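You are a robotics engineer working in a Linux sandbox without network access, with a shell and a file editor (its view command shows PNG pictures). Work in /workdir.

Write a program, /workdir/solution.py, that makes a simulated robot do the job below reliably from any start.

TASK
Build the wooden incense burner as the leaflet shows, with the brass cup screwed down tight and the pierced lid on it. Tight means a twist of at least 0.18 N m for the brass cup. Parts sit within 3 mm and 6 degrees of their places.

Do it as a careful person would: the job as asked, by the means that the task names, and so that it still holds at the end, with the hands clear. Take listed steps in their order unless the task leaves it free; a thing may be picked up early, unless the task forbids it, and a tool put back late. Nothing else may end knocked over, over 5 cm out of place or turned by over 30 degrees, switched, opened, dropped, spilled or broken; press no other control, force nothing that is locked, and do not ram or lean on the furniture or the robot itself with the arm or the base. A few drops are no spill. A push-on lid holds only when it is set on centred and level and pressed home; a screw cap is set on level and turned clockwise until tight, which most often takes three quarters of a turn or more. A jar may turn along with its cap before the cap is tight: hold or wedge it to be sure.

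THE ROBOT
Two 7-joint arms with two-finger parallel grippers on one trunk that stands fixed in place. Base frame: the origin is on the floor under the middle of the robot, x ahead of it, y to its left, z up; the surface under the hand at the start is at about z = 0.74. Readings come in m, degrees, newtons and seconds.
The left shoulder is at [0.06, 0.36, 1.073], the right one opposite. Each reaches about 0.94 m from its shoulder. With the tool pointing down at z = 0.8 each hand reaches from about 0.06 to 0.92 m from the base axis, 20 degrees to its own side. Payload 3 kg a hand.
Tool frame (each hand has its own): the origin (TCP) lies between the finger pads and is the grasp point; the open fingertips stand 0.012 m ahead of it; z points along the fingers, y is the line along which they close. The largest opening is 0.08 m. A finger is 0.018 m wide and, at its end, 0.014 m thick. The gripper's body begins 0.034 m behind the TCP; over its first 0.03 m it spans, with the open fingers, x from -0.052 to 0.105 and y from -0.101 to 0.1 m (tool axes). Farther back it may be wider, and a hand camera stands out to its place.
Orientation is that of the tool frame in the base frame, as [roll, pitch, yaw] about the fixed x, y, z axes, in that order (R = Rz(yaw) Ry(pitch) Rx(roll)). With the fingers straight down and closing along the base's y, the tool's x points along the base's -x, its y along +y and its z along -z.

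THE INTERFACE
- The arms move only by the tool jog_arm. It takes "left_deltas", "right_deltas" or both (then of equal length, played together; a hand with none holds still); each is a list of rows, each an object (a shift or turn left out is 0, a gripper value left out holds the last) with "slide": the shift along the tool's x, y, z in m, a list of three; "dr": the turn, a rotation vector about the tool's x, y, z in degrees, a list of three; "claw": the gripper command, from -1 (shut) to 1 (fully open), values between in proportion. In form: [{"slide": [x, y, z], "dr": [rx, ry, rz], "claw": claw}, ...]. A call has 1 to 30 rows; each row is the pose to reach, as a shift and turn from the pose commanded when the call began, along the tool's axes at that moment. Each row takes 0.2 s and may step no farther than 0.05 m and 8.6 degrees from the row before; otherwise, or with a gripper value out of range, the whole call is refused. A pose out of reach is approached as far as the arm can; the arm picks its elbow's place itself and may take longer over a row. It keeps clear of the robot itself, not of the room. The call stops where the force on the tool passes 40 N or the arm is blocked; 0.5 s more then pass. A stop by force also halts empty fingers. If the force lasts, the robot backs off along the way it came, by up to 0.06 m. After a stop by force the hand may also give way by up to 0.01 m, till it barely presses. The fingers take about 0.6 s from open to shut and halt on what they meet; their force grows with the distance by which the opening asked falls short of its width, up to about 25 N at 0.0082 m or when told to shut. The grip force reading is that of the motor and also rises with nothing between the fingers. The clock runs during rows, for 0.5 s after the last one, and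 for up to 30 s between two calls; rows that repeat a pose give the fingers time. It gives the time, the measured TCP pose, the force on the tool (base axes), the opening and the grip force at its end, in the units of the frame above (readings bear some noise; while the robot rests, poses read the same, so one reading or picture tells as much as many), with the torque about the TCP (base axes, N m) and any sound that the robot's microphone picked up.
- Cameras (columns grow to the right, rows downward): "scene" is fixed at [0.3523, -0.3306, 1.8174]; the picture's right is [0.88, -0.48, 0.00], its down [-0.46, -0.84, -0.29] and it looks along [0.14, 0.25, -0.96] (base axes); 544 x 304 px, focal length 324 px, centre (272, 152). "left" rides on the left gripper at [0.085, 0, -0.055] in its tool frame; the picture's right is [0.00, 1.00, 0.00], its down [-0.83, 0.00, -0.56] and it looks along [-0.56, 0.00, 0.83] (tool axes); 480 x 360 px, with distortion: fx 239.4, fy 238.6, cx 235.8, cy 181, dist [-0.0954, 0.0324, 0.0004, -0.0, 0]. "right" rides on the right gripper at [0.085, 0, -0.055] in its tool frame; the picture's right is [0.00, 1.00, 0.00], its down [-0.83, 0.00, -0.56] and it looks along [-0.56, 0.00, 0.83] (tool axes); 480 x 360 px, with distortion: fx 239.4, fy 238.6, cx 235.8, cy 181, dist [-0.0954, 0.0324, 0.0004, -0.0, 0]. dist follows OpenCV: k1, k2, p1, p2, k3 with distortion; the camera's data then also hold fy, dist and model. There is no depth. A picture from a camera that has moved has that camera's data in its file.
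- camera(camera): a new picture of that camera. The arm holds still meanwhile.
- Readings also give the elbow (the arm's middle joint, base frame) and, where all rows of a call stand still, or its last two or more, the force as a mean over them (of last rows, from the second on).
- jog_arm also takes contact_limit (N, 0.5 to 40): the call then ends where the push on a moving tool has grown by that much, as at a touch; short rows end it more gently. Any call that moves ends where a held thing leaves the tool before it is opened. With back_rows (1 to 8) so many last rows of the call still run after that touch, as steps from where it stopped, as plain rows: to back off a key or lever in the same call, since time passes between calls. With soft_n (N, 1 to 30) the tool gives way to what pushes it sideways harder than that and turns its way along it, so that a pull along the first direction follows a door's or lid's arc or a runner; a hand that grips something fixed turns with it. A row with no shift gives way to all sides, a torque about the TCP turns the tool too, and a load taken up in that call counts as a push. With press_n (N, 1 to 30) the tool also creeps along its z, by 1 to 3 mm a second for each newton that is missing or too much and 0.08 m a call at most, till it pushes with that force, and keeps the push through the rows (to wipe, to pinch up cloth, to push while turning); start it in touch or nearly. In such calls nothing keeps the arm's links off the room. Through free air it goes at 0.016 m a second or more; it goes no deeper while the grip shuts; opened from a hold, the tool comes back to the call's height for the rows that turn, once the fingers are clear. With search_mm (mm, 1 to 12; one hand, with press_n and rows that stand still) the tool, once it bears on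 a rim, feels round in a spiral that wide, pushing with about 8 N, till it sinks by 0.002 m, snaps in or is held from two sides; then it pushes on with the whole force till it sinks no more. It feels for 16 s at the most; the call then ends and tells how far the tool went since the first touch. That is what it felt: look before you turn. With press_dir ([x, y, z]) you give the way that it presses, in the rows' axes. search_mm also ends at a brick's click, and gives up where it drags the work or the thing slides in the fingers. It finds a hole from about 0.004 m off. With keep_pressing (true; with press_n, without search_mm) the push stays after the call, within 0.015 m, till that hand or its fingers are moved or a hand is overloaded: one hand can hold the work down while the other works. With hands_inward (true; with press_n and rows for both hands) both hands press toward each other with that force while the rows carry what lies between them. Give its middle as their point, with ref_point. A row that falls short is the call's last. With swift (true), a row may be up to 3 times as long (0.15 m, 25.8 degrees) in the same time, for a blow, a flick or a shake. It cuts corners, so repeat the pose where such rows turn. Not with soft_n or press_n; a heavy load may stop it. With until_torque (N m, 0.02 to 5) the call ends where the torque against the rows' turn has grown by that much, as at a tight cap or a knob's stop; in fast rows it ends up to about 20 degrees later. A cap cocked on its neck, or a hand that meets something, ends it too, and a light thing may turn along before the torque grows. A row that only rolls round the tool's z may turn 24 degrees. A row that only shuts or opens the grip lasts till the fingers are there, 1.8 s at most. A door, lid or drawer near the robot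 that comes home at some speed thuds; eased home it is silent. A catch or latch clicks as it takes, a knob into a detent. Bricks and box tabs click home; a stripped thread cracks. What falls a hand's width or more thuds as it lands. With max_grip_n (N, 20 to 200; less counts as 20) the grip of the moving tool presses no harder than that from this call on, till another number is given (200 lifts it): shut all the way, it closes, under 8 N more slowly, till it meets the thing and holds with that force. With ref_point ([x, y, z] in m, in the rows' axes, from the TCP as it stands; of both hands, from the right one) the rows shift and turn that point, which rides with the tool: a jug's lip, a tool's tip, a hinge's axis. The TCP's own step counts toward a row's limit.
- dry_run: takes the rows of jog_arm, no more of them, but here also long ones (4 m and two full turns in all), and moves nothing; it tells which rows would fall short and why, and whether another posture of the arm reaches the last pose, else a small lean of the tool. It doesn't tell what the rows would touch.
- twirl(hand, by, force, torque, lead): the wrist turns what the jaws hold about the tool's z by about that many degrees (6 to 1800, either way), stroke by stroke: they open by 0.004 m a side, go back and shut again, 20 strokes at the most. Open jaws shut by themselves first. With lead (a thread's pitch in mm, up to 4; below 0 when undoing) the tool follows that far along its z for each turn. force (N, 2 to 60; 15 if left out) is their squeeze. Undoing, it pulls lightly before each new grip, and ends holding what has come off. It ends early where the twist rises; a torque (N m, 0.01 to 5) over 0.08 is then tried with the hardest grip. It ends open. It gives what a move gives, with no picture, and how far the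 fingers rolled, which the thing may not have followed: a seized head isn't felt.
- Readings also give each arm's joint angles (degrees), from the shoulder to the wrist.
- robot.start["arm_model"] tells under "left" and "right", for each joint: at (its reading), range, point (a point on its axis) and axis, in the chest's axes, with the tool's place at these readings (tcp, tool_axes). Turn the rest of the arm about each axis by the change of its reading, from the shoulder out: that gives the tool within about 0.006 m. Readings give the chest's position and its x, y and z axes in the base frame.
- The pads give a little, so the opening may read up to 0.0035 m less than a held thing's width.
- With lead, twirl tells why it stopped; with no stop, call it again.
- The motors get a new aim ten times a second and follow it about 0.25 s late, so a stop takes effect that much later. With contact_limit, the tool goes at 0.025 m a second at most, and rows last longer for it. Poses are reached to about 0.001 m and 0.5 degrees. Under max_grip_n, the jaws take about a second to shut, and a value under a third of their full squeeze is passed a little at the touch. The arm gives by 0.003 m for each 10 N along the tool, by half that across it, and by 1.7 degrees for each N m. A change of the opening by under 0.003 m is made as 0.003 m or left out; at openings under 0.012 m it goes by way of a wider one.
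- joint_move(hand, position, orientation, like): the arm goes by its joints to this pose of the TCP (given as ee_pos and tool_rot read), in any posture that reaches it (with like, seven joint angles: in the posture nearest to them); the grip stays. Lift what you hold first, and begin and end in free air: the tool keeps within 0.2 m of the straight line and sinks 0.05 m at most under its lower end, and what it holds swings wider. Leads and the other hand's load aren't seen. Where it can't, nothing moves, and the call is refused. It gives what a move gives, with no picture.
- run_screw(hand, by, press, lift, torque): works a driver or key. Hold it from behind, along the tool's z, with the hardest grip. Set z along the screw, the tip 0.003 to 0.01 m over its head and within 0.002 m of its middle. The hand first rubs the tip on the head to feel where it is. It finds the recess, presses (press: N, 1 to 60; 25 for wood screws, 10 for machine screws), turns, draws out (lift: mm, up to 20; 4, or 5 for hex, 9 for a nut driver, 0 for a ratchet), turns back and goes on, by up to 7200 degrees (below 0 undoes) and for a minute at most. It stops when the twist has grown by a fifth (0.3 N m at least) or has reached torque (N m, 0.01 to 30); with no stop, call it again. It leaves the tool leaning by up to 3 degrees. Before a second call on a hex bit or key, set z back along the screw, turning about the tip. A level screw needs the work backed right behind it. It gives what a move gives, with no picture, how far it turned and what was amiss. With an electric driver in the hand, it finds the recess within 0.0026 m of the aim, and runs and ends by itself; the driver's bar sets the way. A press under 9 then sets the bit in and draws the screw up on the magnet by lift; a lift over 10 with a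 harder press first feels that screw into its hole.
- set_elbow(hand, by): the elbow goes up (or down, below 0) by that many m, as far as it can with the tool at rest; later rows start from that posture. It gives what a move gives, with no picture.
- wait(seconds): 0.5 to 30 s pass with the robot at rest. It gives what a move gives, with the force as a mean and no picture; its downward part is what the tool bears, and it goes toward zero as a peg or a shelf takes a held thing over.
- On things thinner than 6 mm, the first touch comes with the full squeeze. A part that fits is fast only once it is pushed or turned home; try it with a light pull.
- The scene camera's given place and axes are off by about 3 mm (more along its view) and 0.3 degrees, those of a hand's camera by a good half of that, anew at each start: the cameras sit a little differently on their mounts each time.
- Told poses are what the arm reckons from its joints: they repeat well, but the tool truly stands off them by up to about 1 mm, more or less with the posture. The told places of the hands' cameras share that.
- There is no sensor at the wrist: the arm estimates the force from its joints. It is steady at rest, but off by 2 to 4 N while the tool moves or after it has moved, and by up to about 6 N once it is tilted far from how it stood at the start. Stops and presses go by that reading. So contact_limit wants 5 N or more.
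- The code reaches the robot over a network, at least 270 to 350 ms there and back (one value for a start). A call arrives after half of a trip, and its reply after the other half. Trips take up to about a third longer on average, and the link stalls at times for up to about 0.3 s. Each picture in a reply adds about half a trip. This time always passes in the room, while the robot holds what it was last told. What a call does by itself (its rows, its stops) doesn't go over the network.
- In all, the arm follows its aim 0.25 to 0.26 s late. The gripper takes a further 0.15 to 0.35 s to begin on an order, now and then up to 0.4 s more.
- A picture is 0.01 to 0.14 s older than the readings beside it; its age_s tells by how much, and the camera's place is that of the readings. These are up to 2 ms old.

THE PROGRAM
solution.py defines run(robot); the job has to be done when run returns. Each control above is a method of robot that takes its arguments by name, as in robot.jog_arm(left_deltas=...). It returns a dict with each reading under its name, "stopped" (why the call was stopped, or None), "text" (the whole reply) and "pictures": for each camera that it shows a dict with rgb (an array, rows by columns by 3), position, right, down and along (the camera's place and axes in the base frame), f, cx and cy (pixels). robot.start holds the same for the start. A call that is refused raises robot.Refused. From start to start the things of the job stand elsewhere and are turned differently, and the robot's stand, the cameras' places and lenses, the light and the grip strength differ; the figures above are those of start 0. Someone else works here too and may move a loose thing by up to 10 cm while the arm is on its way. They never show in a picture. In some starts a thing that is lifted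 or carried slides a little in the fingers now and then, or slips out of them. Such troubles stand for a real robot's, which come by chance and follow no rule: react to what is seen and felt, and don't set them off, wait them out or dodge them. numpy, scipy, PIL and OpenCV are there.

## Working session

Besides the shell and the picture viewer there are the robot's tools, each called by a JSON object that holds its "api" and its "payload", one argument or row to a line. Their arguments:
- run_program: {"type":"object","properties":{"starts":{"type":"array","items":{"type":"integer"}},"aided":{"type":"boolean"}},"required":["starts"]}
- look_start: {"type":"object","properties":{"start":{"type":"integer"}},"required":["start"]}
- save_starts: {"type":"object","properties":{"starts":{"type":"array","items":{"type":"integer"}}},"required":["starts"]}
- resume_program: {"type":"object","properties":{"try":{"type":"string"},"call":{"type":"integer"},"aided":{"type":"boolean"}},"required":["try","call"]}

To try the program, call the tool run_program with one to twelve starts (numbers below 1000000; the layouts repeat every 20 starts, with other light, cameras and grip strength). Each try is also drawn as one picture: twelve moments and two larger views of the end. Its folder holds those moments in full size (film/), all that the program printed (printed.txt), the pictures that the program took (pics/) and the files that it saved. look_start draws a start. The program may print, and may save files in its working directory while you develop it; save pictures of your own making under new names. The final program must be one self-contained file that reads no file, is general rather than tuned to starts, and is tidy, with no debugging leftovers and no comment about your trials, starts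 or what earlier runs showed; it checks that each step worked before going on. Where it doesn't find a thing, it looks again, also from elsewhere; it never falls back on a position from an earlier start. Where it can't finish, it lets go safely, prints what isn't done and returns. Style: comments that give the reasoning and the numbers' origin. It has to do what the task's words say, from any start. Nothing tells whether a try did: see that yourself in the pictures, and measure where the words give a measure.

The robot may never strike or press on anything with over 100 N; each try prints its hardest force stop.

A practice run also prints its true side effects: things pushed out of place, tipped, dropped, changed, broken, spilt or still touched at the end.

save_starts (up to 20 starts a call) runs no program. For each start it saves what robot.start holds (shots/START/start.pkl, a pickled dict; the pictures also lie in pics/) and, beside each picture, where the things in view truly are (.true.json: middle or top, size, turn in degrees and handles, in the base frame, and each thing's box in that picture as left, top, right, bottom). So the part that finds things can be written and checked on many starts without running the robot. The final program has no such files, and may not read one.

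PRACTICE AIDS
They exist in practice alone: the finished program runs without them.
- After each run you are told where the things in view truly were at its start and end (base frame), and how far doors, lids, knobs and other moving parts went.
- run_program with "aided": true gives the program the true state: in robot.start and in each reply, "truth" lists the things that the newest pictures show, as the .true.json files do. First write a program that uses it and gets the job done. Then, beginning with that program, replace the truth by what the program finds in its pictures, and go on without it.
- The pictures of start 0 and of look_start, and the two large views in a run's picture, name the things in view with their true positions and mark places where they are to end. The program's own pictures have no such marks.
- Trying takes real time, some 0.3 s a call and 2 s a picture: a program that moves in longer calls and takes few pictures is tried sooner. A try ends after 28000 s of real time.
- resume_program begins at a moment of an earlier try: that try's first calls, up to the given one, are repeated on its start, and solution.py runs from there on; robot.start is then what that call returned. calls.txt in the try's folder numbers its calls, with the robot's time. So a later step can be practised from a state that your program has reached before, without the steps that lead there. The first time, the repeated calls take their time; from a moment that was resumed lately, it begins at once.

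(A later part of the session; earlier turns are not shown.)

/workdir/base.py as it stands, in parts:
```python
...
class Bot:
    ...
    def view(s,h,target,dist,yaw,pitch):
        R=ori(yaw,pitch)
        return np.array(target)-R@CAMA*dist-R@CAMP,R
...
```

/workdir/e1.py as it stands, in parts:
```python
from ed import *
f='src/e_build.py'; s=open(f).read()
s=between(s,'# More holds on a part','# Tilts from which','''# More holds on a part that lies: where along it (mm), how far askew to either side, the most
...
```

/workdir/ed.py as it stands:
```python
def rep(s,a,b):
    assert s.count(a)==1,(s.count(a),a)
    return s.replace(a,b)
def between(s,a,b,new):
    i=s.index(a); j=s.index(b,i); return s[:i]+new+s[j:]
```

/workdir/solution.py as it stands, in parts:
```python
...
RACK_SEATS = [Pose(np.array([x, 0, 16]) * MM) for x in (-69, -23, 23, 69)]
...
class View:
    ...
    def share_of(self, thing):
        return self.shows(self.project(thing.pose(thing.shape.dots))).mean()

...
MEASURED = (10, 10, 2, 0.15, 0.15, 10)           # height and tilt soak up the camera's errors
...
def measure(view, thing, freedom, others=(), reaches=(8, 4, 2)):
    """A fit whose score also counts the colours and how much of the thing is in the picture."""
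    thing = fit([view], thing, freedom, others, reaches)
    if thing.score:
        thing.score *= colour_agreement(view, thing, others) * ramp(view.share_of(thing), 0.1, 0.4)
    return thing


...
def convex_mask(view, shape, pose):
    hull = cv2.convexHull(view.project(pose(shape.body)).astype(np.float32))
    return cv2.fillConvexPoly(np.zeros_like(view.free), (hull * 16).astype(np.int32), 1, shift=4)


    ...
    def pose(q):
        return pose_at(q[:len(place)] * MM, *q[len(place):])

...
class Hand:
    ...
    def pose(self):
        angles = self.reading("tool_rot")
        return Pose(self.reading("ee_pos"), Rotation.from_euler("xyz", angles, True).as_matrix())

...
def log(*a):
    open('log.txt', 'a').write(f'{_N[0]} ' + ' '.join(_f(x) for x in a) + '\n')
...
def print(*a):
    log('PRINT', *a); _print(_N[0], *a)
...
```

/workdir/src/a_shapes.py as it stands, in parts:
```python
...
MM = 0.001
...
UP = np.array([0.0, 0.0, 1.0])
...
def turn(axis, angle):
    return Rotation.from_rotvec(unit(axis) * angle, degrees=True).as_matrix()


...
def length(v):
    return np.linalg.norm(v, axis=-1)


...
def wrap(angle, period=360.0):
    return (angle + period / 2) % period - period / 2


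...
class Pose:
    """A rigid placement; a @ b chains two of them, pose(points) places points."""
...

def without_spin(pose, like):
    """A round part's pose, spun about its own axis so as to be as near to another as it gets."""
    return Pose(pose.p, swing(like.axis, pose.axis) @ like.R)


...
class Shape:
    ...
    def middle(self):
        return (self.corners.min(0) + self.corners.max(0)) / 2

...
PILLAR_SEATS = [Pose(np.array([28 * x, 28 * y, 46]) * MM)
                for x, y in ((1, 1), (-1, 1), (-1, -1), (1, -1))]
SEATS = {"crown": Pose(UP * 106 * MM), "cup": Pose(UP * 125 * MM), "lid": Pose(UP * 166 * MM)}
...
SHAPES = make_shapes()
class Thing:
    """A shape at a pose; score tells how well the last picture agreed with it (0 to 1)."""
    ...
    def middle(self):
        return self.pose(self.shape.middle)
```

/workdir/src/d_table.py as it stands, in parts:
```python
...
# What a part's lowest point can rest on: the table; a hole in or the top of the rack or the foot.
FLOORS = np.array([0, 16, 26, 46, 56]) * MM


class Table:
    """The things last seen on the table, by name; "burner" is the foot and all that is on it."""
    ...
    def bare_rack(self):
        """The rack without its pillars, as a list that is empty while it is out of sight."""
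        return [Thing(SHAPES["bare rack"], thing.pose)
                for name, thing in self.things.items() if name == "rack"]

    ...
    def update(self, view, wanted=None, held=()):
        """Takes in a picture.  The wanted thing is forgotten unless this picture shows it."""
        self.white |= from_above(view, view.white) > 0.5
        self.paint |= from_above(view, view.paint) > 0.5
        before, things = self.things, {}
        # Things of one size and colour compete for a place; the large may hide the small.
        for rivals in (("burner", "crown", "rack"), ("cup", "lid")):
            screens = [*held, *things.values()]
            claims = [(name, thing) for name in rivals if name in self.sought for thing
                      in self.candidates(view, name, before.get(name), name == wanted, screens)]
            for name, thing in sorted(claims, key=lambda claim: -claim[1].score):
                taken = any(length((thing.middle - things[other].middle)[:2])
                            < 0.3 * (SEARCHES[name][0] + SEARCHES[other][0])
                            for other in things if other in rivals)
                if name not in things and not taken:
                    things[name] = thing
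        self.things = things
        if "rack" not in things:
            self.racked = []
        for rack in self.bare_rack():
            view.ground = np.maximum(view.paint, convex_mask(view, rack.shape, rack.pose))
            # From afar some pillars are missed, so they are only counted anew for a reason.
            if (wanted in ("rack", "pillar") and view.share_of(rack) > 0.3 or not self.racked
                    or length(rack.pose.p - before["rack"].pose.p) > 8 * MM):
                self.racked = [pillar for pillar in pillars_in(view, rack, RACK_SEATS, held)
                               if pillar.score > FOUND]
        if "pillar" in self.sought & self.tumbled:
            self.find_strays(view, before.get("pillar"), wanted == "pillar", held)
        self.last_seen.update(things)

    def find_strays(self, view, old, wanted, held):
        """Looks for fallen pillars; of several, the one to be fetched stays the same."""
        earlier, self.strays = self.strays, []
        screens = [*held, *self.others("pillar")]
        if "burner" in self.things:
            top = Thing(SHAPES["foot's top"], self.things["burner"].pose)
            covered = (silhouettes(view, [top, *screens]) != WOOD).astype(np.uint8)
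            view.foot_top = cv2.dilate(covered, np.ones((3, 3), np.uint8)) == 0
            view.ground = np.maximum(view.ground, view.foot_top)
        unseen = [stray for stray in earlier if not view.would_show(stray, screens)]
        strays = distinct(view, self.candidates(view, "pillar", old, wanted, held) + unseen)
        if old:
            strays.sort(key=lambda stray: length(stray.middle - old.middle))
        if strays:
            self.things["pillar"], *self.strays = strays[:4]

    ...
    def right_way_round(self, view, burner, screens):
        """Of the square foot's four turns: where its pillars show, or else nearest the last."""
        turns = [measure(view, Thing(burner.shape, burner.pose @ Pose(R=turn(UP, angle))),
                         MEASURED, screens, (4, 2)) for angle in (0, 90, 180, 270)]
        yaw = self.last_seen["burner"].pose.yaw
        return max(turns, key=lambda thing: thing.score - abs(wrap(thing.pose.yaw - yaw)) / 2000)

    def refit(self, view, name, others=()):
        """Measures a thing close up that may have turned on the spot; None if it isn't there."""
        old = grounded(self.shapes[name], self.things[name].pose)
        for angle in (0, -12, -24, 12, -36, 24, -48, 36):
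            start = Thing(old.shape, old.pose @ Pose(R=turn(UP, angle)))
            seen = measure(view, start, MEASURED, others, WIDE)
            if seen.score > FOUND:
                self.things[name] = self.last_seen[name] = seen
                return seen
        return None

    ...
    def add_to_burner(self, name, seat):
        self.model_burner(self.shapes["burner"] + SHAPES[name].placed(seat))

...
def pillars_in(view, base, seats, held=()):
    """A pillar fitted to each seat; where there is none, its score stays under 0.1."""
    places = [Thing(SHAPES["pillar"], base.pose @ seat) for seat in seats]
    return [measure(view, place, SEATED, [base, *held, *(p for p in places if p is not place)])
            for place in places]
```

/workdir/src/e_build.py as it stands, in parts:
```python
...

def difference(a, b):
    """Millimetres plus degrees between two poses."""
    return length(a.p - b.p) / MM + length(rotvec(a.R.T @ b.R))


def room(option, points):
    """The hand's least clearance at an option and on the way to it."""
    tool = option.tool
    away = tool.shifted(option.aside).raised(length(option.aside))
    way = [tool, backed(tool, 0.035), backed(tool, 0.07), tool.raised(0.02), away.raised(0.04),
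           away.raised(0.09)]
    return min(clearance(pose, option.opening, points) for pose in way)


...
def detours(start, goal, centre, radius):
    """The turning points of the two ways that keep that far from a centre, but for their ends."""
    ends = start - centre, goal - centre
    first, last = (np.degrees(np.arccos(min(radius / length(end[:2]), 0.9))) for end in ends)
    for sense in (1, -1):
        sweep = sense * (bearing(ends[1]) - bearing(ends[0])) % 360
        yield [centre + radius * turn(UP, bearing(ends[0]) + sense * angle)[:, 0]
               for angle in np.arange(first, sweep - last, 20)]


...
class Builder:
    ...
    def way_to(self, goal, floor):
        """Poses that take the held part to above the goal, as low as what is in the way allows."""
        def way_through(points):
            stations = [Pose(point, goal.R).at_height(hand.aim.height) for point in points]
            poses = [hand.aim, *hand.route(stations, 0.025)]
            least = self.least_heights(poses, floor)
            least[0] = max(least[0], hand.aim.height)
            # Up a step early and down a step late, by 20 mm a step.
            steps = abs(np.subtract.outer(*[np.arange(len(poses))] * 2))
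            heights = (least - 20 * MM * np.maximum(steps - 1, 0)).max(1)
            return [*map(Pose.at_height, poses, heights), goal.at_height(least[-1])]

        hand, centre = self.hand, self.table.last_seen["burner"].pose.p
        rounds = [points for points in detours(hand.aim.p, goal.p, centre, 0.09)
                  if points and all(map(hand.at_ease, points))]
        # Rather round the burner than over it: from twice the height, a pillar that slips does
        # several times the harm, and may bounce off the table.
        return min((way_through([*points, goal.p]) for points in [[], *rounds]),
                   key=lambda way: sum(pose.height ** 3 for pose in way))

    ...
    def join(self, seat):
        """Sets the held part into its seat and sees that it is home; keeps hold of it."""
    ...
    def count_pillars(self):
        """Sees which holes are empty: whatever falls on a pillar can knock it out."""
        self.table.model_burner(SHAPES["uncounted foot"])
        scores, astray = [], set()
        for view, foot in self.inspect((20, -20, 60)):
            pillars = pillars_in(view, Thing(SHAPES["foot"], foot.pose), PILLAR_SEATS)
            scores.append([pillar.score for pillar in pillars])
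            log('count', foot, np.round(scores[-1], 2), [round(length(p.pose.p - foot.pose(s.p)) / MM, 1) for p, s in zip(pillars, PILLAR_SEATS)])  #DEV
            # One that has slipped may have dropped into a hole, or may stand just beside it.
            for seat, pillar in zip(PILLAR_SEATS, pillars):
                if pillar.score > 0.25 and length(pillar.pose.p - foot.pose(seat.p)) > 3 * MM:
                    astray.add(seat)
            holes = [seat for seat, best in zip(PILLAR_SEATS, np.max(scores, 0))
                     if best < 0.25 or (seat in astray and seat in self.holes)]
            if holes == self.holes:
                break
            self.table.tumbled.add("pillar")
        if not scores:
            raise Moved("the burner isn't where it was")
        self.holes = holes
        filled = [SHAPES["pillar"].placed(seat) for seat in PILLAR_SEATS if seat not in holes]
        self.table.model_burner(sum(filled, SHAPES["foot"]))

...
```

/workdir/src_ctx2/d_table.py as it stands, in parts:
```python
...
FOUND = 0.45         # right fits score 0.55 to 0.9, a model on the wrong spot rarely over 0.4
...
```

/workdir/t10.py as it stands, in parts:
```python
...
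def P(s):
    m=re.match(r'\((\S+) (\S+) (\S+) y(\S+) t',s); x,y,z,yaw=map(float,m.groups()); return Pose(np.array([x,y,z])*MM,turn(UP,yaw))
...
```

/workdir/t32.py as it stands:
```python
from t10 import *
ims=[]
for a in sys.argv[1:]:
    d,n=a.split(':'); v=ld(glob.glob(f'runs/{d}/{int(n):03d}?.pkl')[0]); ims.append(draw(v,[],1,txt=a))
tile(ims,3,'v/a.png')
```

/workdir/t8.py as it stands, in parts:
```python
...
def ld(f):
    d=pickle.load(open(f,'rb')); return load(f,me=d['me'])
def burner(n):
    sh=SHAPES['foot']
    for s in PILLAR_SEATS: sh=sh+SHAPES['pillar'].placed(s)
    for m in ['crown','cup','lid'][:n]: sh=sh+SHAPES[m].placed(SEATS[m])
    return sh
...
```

```bash
cd /workdir && for s in 7 15 8; do echo == $s; grep -h ' way ' runs/060_start$s/log.txt | head -9 | cut -c1-210; done; sed -n '/^6[0-9] /,/^11[0-9] /p' runs/060_start312/log.txt | grep -v hyp | cut -c1-220
```

```text
== 7
17 way 181@136 157@136 134@136 110@136 87@136 65@136 46@146 35@146 39@146 39@136
20 way 132@136 109@136 86@134 65@134 46@134 36@134 40@134 40@134
41 way 226@136 203@136 179@136 156@136 132@136 109@136 85@136 62@136 40@136 40@136
44 way 130@136 107@136 84@135 62@135 40@135 40@135
65 way 269@136 247@136 226@136 205@136 184@136 165@136 146@136 129@136 113@136 101@136 93@136 90@136 89@136 90@136 89@136 90@136 89@136 90@136 72@136 55@136 39@136 39@136
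68 way 129@136 113@136 101@135 93@135 90@135 89@135 90@135 89@135 90@135 89@135 90@135 72@135 55@135 39@135 39@135
89 way 314@136 289@136 264@136 240@136 215@136 191@136 166@136 142@136 118@136 95@136 73@136 53@136 40@136 40@136
92 way 143@136 119@136 95@135 73@135 53@135 39@135 39@135
117 way 187@188 164@188 141@188 118@188 97@188 76@188 59@188 47@188 46@188 46@188
== 15
18 way 243@146 218@166 194@166 169@166 144@156 120@136 96@146 72@166 49@186 29@206 24@206 39@206 39@136
21 way 144@156 120@156 95@145 72@165 49@185 29@205 24@205 39@205 39@135
42 way 279@136 254@156 229@166 205@166 180@166 155@166 131@146 107@136 83@136 60@136 41@136 41@136
45 way 131@146 111@146 92@135 74@135 56@135 41@135 41@135
66 way 315@135 293@135 271@135 249@135 228@155 206@155 186@155 166@155 147@135 129@135 114@135 101@135 93@135 90@135 89@135 90@135 89@135 90@135 72@135 54@135 39@135 39@135
69 way 130@135 109@135 89@134 69@134 51@134 36@134 31@134 40@134 40@134
92 way 355@135 332@135 308@145 284@155 260@165 237@165 213@165 190@165 166@165 143@155 120@135 98@135 76@135 56@135 41@135 41@135
95 way 120@135 97@135 76@134 56@134 40@134 40@134
120 way 197@188 174@188 152@188 130@188 109@188 88@188 69@188 53@188 44@188 47@188 47@188
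== 8
30 way 218@136 195@136 173@136 150@136 128@136 106@136 84@136 64@136 47@136 36@136 40@136 40@136
33 way 127@136 105@136 84@135 64@135 47@135 36@135 39@135 39@135
62 way 228@135 213@145 199@155 185@155 171@155 157@145 144@135 132@135 121@135 111@135 102@135 96@135 91@135 90@135 89@135 90@135 89@135 90@135 89@135 90@135 89@135 90@135 72@135 54@135 39@135 39@135
65 way 120@135 105@135 92@135 78@135 65@135 54@135 45@135 40@135 40@135
68 way 40@135 37@135 34@134 31@134 30@134 28@134 28@134 28@134 29@134 31@134 33@134 36@134 39@134 39@134
89 way 245@135 229@155 213@165 198@165 182@165 166@165 150@145 135@135 119@135 103@135 87@135 71@135 56@135 40@135 40@135
92 way 134@135 127@135 119@134 111@134 103@134 95@134 87@134 79@134 71@134 64@134 56@134 48@134 40@134 40@134
116 way 269@135 247@145 226@165 205@165 185@165 165@165 146@165 129@145 113@135 101@135 93@135 90@135 71@135 54@135 39@135 39@135
119 way 128@145 113@145 101@135 93@135 90@135 71@135 54@135 40@135 40@135
61 close pillar (649.7 305.4 756.1 y-244.1 t0.0)s0.63
64 grip pillar 0.0158 (0.1 -0.0 56.0 y-124.9 t0.2)
66 choose left -5.8 88 (497.2 58.0 842.4 y8.3 t0.3) 6
66 way 234@136 210@136 187@136 163@136 139@136 116@136 92@136 69@136 48@156 30@176 25@176 39@176 39@136
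68 held pillar (555.4 215.4 820.3 y-2.7 t0.2)s0.65 (-0.0 -1.0 55.4 y-0.0 t0.2)
68 table None rack burner(530.7 78.3 740.5 y-14.1 t0.3)s0.82 crown cup lid racked [0.77]
69 choose left -5.6 88 (497.2 58.8 842.1 y8.4 t0.5) 6
69 way 139@136 116@136 93@135 70@135 48@155 30@175 25@175 39@175 39@135
70   >> jog_arm stopped in row 5 (left hand): the held thing left the tool; the commanded pose is now the measured one
70 PRINT Setback: the part slipped out of the fingers.
74 table None burner(530.3 77.5 740.0 y-13.3 t0.1)s0.85 rack(660.6 285.3 738.2 y-244.0 t0.1)s0.80 crown cup(564.7 -43.4 739.5 y19.9 t0.1)s0.89 lid pillar(414.8 239.3 746.4 y40.5 t90.0)s0.59 racked [0.77]
74 truth ('pillar', [0.442, 0.261, 0.749], 131.0, 90)
77 count (530.5 77.9 740.0 y-13.3 t0.2)s0.85 [0.76 0.01 0.   0.73] [np.float64(0.3), np.float64(3.5), np.float64(4.0), np.float64(0.2)]
79 table pillar burner rack crown cup lid pillar(415.1 236.7 747.1 y41.4 t90.0)s0.66 racked [0.77]
79 truth ('pillar', [0.442, 0.261, 0.749], 131.0, 90)
81 table pillar crown burner(530.8 76.1 738.6 y-13.5 t0.1)s0.78 rack(660.9 284.4 738.2 y-64.1 t0.1)s0.76 cup lid pillar(414.9 237.3 748.6 y40.5 t90.0)s0.52 racked [0.68]
81 truth ('pillar', [0.442, 0.261, 0.749], 131.0, 90)
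83 table pillar burner(529.8 76.9 740.1 y-13.3 t0.1)s0.82 crown rack(660.3 284.1 738.5 y-63.8 t0.1)s0.62 cup lid pillar(415.4 237.4 747.2 y40.9 t90.0)s0.56 racked [0.6]
83 truth ('pillar', [0.442, 0.261, 0.749], 131.0, 90)
83 pinned (468.3 282.9 746.9 y-139.3 t89.5) [441.8 260.1 747.2] (468.3 282.9 748.6 y-139.4 t90.0)s0.00
84 choose left -9.4 98 (457.7 273.7 756.2 y40.6 t135.0) 109
88 close pillar (468.6 283.7 748.5 y-139.2 t90.0)s0.63
91 grip pillar 0.0158 (-16.0 0.5 -4.0 y-177.0 t45.0)
93 choose left -19.8 -2 (510.0 260.0 795.9 y-60.0 t135.0) 181
96 down (509.7 260.1 796.8 y-60.0 t134.9) [-1.2, 1.5, -0.6] stopped in row 16 (left hand): the force on the tool changed by as much as was asked; the commanded pose now lies on the row's line, as far along as the tool go
101 table pillar rack(660.1 284.9 738.4 y-64.0 t0.1)s0.91 burner(530.3 76.1 738.4 y-13.4 t0.1)s0.85 crown cup lid pillar(514.6 253.2 740.1 y-65.7 t0.0)s0.91 racked [0.74]
104 table pillar rack(659.1 284.3 738.1 y-63.9 t0.1)s0.96 burner(529.4 77.8 740.0 y-13.6 t0.1)s0.80 crown cup lid pillar(513.8 253.0 740.1 y-9.8 t0.0)s0.89 racked [0.81]
106 table pillar burner(530.4 76.3 738.5 y-13.6 t0.1)s0.85 crown rack(660.2 284.6 738.1 y-64.1 t0.1)s0.77 cup lid pillar(515.0 253.0 739.4 y-9.8 t0.0)s0.87 racked [0.72]
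108 table pillar burner(530.3 77.5 739.5 y-13.3 t0.1)s0.86 crown rack(660.6 285.0 737.8 y-243.9 t0.1)s0.79 cup lid pillar(514.4 253.7 740.1 y-10.6 t0.0)s0.76 racked [0.58]
108 pinned (513.9 253.4 741.1 y5.8 t0.2) [514.  253.5 776.1] (513.9 253.4 740.0 y5.8 t0.0)s0.00
109 choose left -19.8 19 (513.9 253.4 796.0 y-39.2 t0.0) 54
113 close pillar (515.0 253.1 740.1 y5.8 t0.0)s0.76
```

```bash
cd /workdir && sed -n '/^4[0-9] /,/^8[0-9] /p' runs/060_start8/log.txt | grep -v 'hyp\|way' | cut -c1-200; python t32.py 060_start8:64 060_start8:67 060_start8:91
```

```text
41 held pillar (708.8 -83.4 801.2 y10.8 t0.2)s0.61 (0.8 0.3 54.4 y-0.0 t0.4)
41 compare (675.0 -105.4 740.6 y78.6 t0.1)s0.64 off [ -0.8  -0.1 -14.7]
43 held pillar (707.6 -83.1 802.1 y10.8 t0.2)s0.58 (1.3 0.3 54.5 y-0.0 t0.5)
43 compare (674.7 -105.6 740.6 y78.6 t0.0)s0.64 off [  0.1   0.6 -15.6]
45 held pillar (707.6 -83.1 802.0 y10.8 t0.3)s0.59 (1.1 0.3 54.4 y-0.0 t0.6)
45 compare (674.7 -105.5 740.5 y78.6 t0.0)s0.64 off [  0.    0.4 -15.5]
46 push [-1.9, -1.4, 8.1] None
47 held pillar (708.6 -83.0 787.5 y10.8 t0.2)s0.64 (1.1 0.5 54.2 y-0.0 t0.6)
47 compare (674.8 -105.5 740.8 y78.6 t0.0)s0.70 off [-0.9  0.4 -0.7]
50 sits pillar (674.6 -105.1 740.7 y78.5 t0.2)s0.68 (708.8 -82.9 786.1 y78.7 t0.2)s0.55 off [-1.3 -0.   0.7] 0.0
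51 choose right -7.8 -84 (597.4 73.5 811.8 y0.4 t0.0) 9
54 table rack crown rack(609.7 92.2 739.3 y55.3 t0.1)s0.76 burner(676.5 -107.1 738.2 y78.7 t0.3)s0.68 cup lid racked [0.55, 0.64, 0.59]
57 close pillar (597.2 73.7 756.0 y55.3 t0.0)s0.61
60 grip pillar 0.0157 (-0.0 -0.1 55.2 y-54.8 t0.4)
62 choose right -5.6 37 (698.4 -139.7 839.5 y-258.8 t0.3) 6
64 held pillar (569.7 -52.2 820.6 y62.3 t0.4)s0.56 (0.4 -0.4 54.7 y-0.0 t0.4)
64 table None crown rack burner(675.9 -106.0 739.5 y-11.2 t0.4)s0.71 cup lid racked [0.64, 0.59]
65 choose right -6.4 -55 (642.8 -127.8 840.0 y11.3 t0.4) 6
67 held pillar (642.2 -127.6 819.9 y11.4 t0.4)s0.50 (0.6 -0.4 53.9 y0.0 t0.4)
67 table burner crown rack burner(675.6 -105.5 739.8 y78.8 t0.3)s0.74 lid cup(708.3 -268.6 737.9 y-0.2 t0.1)s0.69 racked [0.64, 0.59]
68 choose right -4.7 37 (697.0 -137.9 839.8 y-258.7 t0.1) 6
70 held pillar (698.0 -138.1 819.4 y-258.5 t0.4)s0.53 (0.8 -0.9 54.5 y0.0 t0.4)
70 table burner crown burner(675.8 -105.4 740.1 y78.5 t0.2)s0.78 rack lid cup racked [0.64, 0.59]
72 held pillar (697.1 -137.7 801.7 y-259.0 t0.4)s0.52 (0.7 -0.7 54.0 y0.0 t0.4)
72 compare (675.5 -105.1 740.1 y78.6 t0.1)s0.79 off [ -0.5   0.1 -15.6]
73 push [-1.7, -1.7, 8.1] None
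74 held pillar (697.9 -138.3 787.1 y-259.0 t0.3)s0.58 (1.1 -0.5 53.9 y-0.0 t0.4)
74 compare (675.5 -105.4 740.1 y78.6 t0.2)s0.80 off [-0.1 -0.5 -1.1]
77 sits pillar (675.6 -105.5 740.0 y78.5 t0.0)s0.78 (697.9 -138.1 786.6 y78.1 t0.2)s0.57 off [-0.4 -0.5 -0.6] 0.13
78 choose right -4.7 25 (623.9 111.5 810.9 y-249.8 t0.2) 9
81 table rack rack(609.8 92.0 739.8 y55.1 t0.1)s0.87 crown burner lid cup racked [0.78, 0.79]
```

View /workdir/v/a.png

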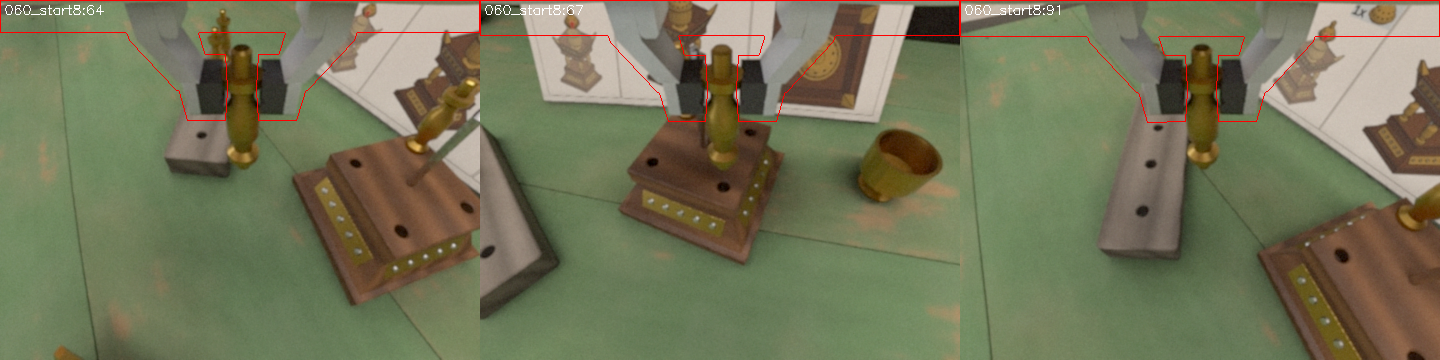

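```bash
cd /workdir && cat > /tmp/e4.py <<'EOF'
from ed import *
s=open('src/e_build.py').read()
i=s.index('def difference(a, b):'); j=s.index('def room(')
diff=s[i:j]; s=s[:i]+s[j:]
s=rep(s,"np.arange(first, sweep - last, 20)","np.arange(first, sweep - last, 15)")
s=rep(s,"min(radius / length(end[:2]), 0.9)","min(radius / length(end[:2]), 0.8)")
s=rep(s,"pose.height ** 3","pose.height ** 4")
open('src/e_build.py','w').write(s)
s=open('src/a_shapes.py').read()
s=rep(s,'def without_spin(',diff+'def without_spin(')
open('src/a_shapes.py','w').write(s)
s=open('src/d_table.py').read()
s=between(s,'''        """Of the square foot's four turns''','''    def refit''','''        """Of the square foot's four turns: nearest the last or, if moved, by its pillars."""
        last = self.last_seen["burner"].pose
        turns = sorted((burner.pose @ Pose(R=turn(UP, angle)) for angle in (0, 90, 180, 270)),
                       key=partial(difference, last))
        if difference(last, turns[0]) > 15:
            pillars = pillars_in(view, Thing(SHAPES["foot"], burner.pose), PILLAR_SEATS, screens)
            seen = [pillar.middle for pillar in pillars if pillar.score > PILLAR_SHOWS]
            turns.sort(key=lambda pose: sum(length(pose(burner.shape.dots) - point).min() > 15 * MM
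                                            for point in seen))
        return measure(view, Thing(burner.shape, turns[0]), MEASURED, screens, (4, 2))

''')
s=rep(s,'''FLOORS = np.array([0, 16, 26, 46, 56]) * MM
''','''FLOORS = np.array([0, 16, 26, 46, 56]) * MM
PILLAR_SHOWS = 0.25                  # fitted to an empty seat, a pillar scores under 0.1
''')
s=rep(s,'''"""A pillar fitted to each seat; where there is none, its score stays under 0.1."""''','''"""A pillar fitted to each seat, whether there is one or not."""''')
open('src/d_table.py','w').write(s)
s=open('src/e_build.py').read()
s=rep(s,'''                if pillar.score > 0.25 and length(pillar.pose.p - foot.pose(seat.p)) > 3 * MM:
''','''                offset = length(pillar.pose.p - foot.pose(seat.p))
                if pillar.score > PILLAR_SHOWS and offset > 3 * MM:
''')
s=rep(s,"if best < 0.25 or","if best < PILLAR_SHOWS or")
open('src/e_build.py','w').write(s)
EOF
PYTHONPATH=. python /tmp/e4.py && ./build.sh final && awk 'length>100' solution.py; ./build.sh
cat > t38.py <<'EOF'
from t10 import *
from multiprocessing import Pool
# replay table looks with the pillar tumbled: phantoms (by truth if there is any), burner quarter turns
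def one(d):
    F=lambda n:glob.glob(f'{d}/{int(n):03d}?.pkl')[0]
    T=Table(); T.tumbled={'pillar'}; held=None; out=[]; ts=[]
    for l in open(d+'/log.txt'):
        m=re.match(r'(\d+) held (\w+) (\([^)]*\))',l)
        if m: held=(m.group(1),Thing(SHAPES[m.group(2)],P(m.group(3))))
        m=re.match(r'(\d+) close pillar (\([^)]*\))',l)
        if m: T.racked=[p for p in T.racked if length(p.pose.p-P(m.group(2)).p)>.015]
        if re.match(r'(\d+) grip crown',l) or 'PRINT' in l: break
        m=re.match(r'(\d+) sits (\w+) (\([^)]*\))s\S+ (\([^)]*\))s(\S+)',l)
        if m and float(m.group(5))>.4:
            n=m.group(2); b=T.last_seen['burner'].pose
            T.add_to_burner(n,SEATS.get(n) or min(PILLAR_SEATS,key=lambda s:length((b@s).p-P(m.group(4)).p)))
        m=re.match(r'(\d+) table (\w+)',l)
        if m:
            v=ld(F(m.group(1))); T.things.pop('pillar',None); T.strays=[]; t=time.time(); y=T.last_seen.get('burner')
            T.update(v,m.group(2),[held[1]] if held and held[0]==m.group(1) else []); ts.append(time.time()-t)
            if y and abs(wrap(y.pose.yaw-T.last_seen['burner'].pose.yaw))>8: out.append(f'{m.group(1)}:TURN')
            for n,p in re.findall(r'(\w+)(\([^)]*\))',l):
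                if n not in T.things: out.append(f'{m.group(1)}:no {n}')
                elif length(T.things[n].pose.p-P(p).p)>.006: out.append(f'{m.group(1)}:{n} off')
            for p in T.strays+[x for k,x in T.things.items() if k=='pillar']:
                near=min(((length((p.middle-x.middle)[:2]),k) for k,x in T.things.items() if k!='pillar'),default=(9,''))
                out.append(f'{m.group(1)}:P{p.middle.round(2)} t{p.pose.tilt:.0f} s{p.score:.2f} {near[1]}{near[0]:.2f}')
    return f'{d[5:]} {len(ts)} {np.mean(ts):.1f}s '+' '.join(out)
if __name__=='__main__':
    for r in Pool(2).imap(one,sys.argv[1:]): print(r)
EOF
export OMP_NUM_THREADS=1; ls -d runs/04[0-9]_* runs/05[0-4]_* | tr '\n' ' ' | sed 's/runs\///g'; timeout 550 python t38.py runs/060_*
```

```text
1978 solution.py
2036 solution.py
040_start117 041_start117 042_start104 042_start105 042_start110 042_start112 042_start117 042_start118 043_start112 044_start112 045_start118 046_start104 047_start117 048_start117 049_start141 049_start143 049_start146 049_start149 049_start153 049_start155 049_start159 049_start160 050_start155 051_start200 051_start201 051_start202 051_start203 051_start204 051_start205 051_start206 051_start207 051_start208 051_start209 052_start205 053_start205 054_start205 054_start207 054_start210 054_start211 054_start212 054_start213 054_start214 054_start215 054_start216 054_start217 054_start218 054_start219 060_start15 16 1.0s 112:P[ 0.67 -0.07  0.8 ] t90 s0.45 burner0.02
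060_start312 8 1.1s 
060_start7 15 1.0s 
060_start8 22 1.4s 13:P[0.6  0.11 0.75] t90 s0.52 rack0.02 13:P[0.57 0.05 0.78] t0 s0.74 rack0.09 15:P[0.57 0.04 0.78] t0 s0.71 rack0.09 15:P[0.62 0.12 0.78] t0 s0.69 rack0.01 15:P[0.65 0.16 0.78] t0 s0.63 rack0.05 15:P[0.6  0.08 0.78] t0 s0.72 rack0.04
```

```bash
cd /workdir && cat > /tmp/e5.py <<'EOF'
from ed import *
s=open('src/d_table.py').read()
s=between(s,'''        if "rack" not in things:
            self.racked = []''','''        if "pillar" in self.sought & self.tumbled''','''        if "rack" in things:
            self.count_racked(view, before.get("rack"), wanted in ("rack", "pillar"), held)
        else:
            self.racked = []
''')
s=rep(s,'''    def find_strays(''','''    def count_racked(self, view, old, wanted, held):
        """From afar some pillars are missed, so those seen before are only dropped for a reason."""
        [rack] = self.bare_rack()
        view.ground = np.maximum(view.paint, convex_mask(view, rack.shape, rack.pose))
        moved = not old or length(rack.pose.p - old.pose.p) > 8 * MM
        if moved or (wanted and view.share_of(rack) > 0.3):
            self.racked = []
        for pillar in pillars_in(view, rack, RACK_SEATS, held):
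            new = all(length(pillar.middle - known.middle) > 23 * MM for known in self.racked)
            if new and pillar.score > FOUND:
                self.racked.append(pillar)

    def find_strays(''')
open('src/d_table.py','w').write(s)
EOF
PYTHONPATH=. python /tmp/e5.py && ./build.sh final && awk 'length>100' solution.py; ./build.sh
export OMP_NUM_THREADS=1; timeout 570 python t38.py runs/060_start8 runs/051_* runs/054_start21*
```

```text
1985 solution.py
2043 solution.py
060_start8 22 1.4s 13:P[0.6  0.11 0.75] t90 s0.52 rack0.02 13:P[0.57 0.05 0.78] t0 s0.74 rack0.09 15:P[0.57 0.04 0.78] t0 s0.71 rack0.09 15:P[0.62 0.12 0.78] t0 s0.69 rack0.01 15:P[0.65 0.16 0.78] t0 s0.63 rack0.05 15:P[0.6  0.08 0.78] t0 s0.72 rack0.04
051_start200 12 1.5s 7:P[0.57 0.24 0.75] t90 s0.49 rack0.09
051_start201 11 1.4s 
051_start202 11 1.3s 
051_start203 11 1.3s 
051_start204 10 1.2s 
051_start205 11 1.6s 5:P[0.69 0.29 0.75] t90 s0.47 rack0.05
051_start206 10 1.5s 
051_start207 11 1.4s 82:cup off
051_start208 3 1.3s 
051_start209 11 1.4s 
054_start210 13 1.4s 5:P[0.65 0.12 0.75] t90 s0.46 rack0.11 7:P[0.65 0.26 0.75] t90 s0.45 rack0.14
054_start211 11 1.4s 3:no lid
054_start212 11 1.4s 
054_start213 11 1.3s 
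054_start214 17 1.5s 7:P[0.62 0.25 0.78] t0 s0.46 rack0.03
054_start215 11 1.3s 
054_start216 11 1.3s 
054_start217 8 1.2s 
054_start218 10 1.3s 
054_start219 11 1.1s 3:P[0.61 0.1  0.75] t90 s0.53 burner0.28
```

```bash
cd /workdir && head -14 runs/060_start8/log.txt | cut -c1-250; python t32.py 060_start8:13 060_start8:15 051_start200:7 051_start205:5 054_start210:7 054_start219:3
```

```text
3 table None crown(433.6 -174.7 740.7 y33.4 t0.1)s0.79 rack(624.3 115.3 739.4 y55.5 t0.0)s0.78 lid(555.7 -492.2 739.7 y-13.1 t0.0)s0.75 cup(707.7 -267.2 738.4 y-29.0 t0.0)s0.56 racked []
5 table None crown(433.3 -174.4 740.4 y33.3 t0.0)s0.82 rack burner(676.7 -105.8 738.7 y78.6 t0.0)s0.75 lid(555.8 -491.9 739.2 y14.8 t0.0)s0.84 cup(706.7 -267.4 739.3 y15.6 t0.0)s0.63 racked []
7 table None crown(433.3 -174.5 740.3 y33.3 t0.0)s0.82 rack burner lid cup racked []
9 table None crown(433.5 -174.3 740.6 y33.3 t0.1)s0.80 rack burner lid cup racked []
11 table None crown(433.6 -172.3 739.2 y33.1 t0.2)s0.81 rack burner lid(556.4 -491.6 740.9 y-2.2 t0.0)s0.75 cup(707.4 -265.9 738.6 y16.2 t0.0)s0.66 racked []
13 table None crown(433.8 -174.3 740.6 y33.4 t0.0)s0.82 burner(674.2 -106.7 742.1 y78.5 t0.2)s0.81 rack lid(556.4 -492.4 738.3 y-1.9 t0.0)s0.80 cup(706.7 -267.2 738.9 y26.6 t0.0)s0.66 racked []
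15 table None burner(674.7 -105.6 741.8 y78.6 t0.2)s0.85 crown rack lid cup(706.0 -266.7 739.6 y29.1 t0.0)s0.67 racked []
18 table None rack(608.3 92.5 739.2 y55.6 t0.1)s0.91 burner(675.5 -105.5 738.8 y79.1 t0.0)s0.85 crown lid cup racked [0.77, 0.63, 0.63, 0.66]
20 choose right -7.9 -82 (569.8 35.4 811.2 y0.6 t0.6) 9
22 table rack crown burner(676.4 -106.7 739.0 y78.8 t0.2)s0.73 rack(609.5 92.0 740.3 y55.3 t0.0)s0.66 lid cup(705.2 -267.4 740.2 y-29.1 t0.0)s0.67 racked [0.59, 0.57, 0.58, 0.55]
25 close pillar (570.8 35.4 755.9 y55.1 t0.0)s0.60
28 grip pillar 0.0157 (0.2 0.2 55.8 y-54.8 t0.1)
30 choose right -4.8 -57 (709.2 -84.6 840.8 y11.3 t0.3) 6
30 way 218@136 195@136 173@136 150@136 128@136 106@136 84@136 64@136 47@136 36@136 40@136 40@136
```

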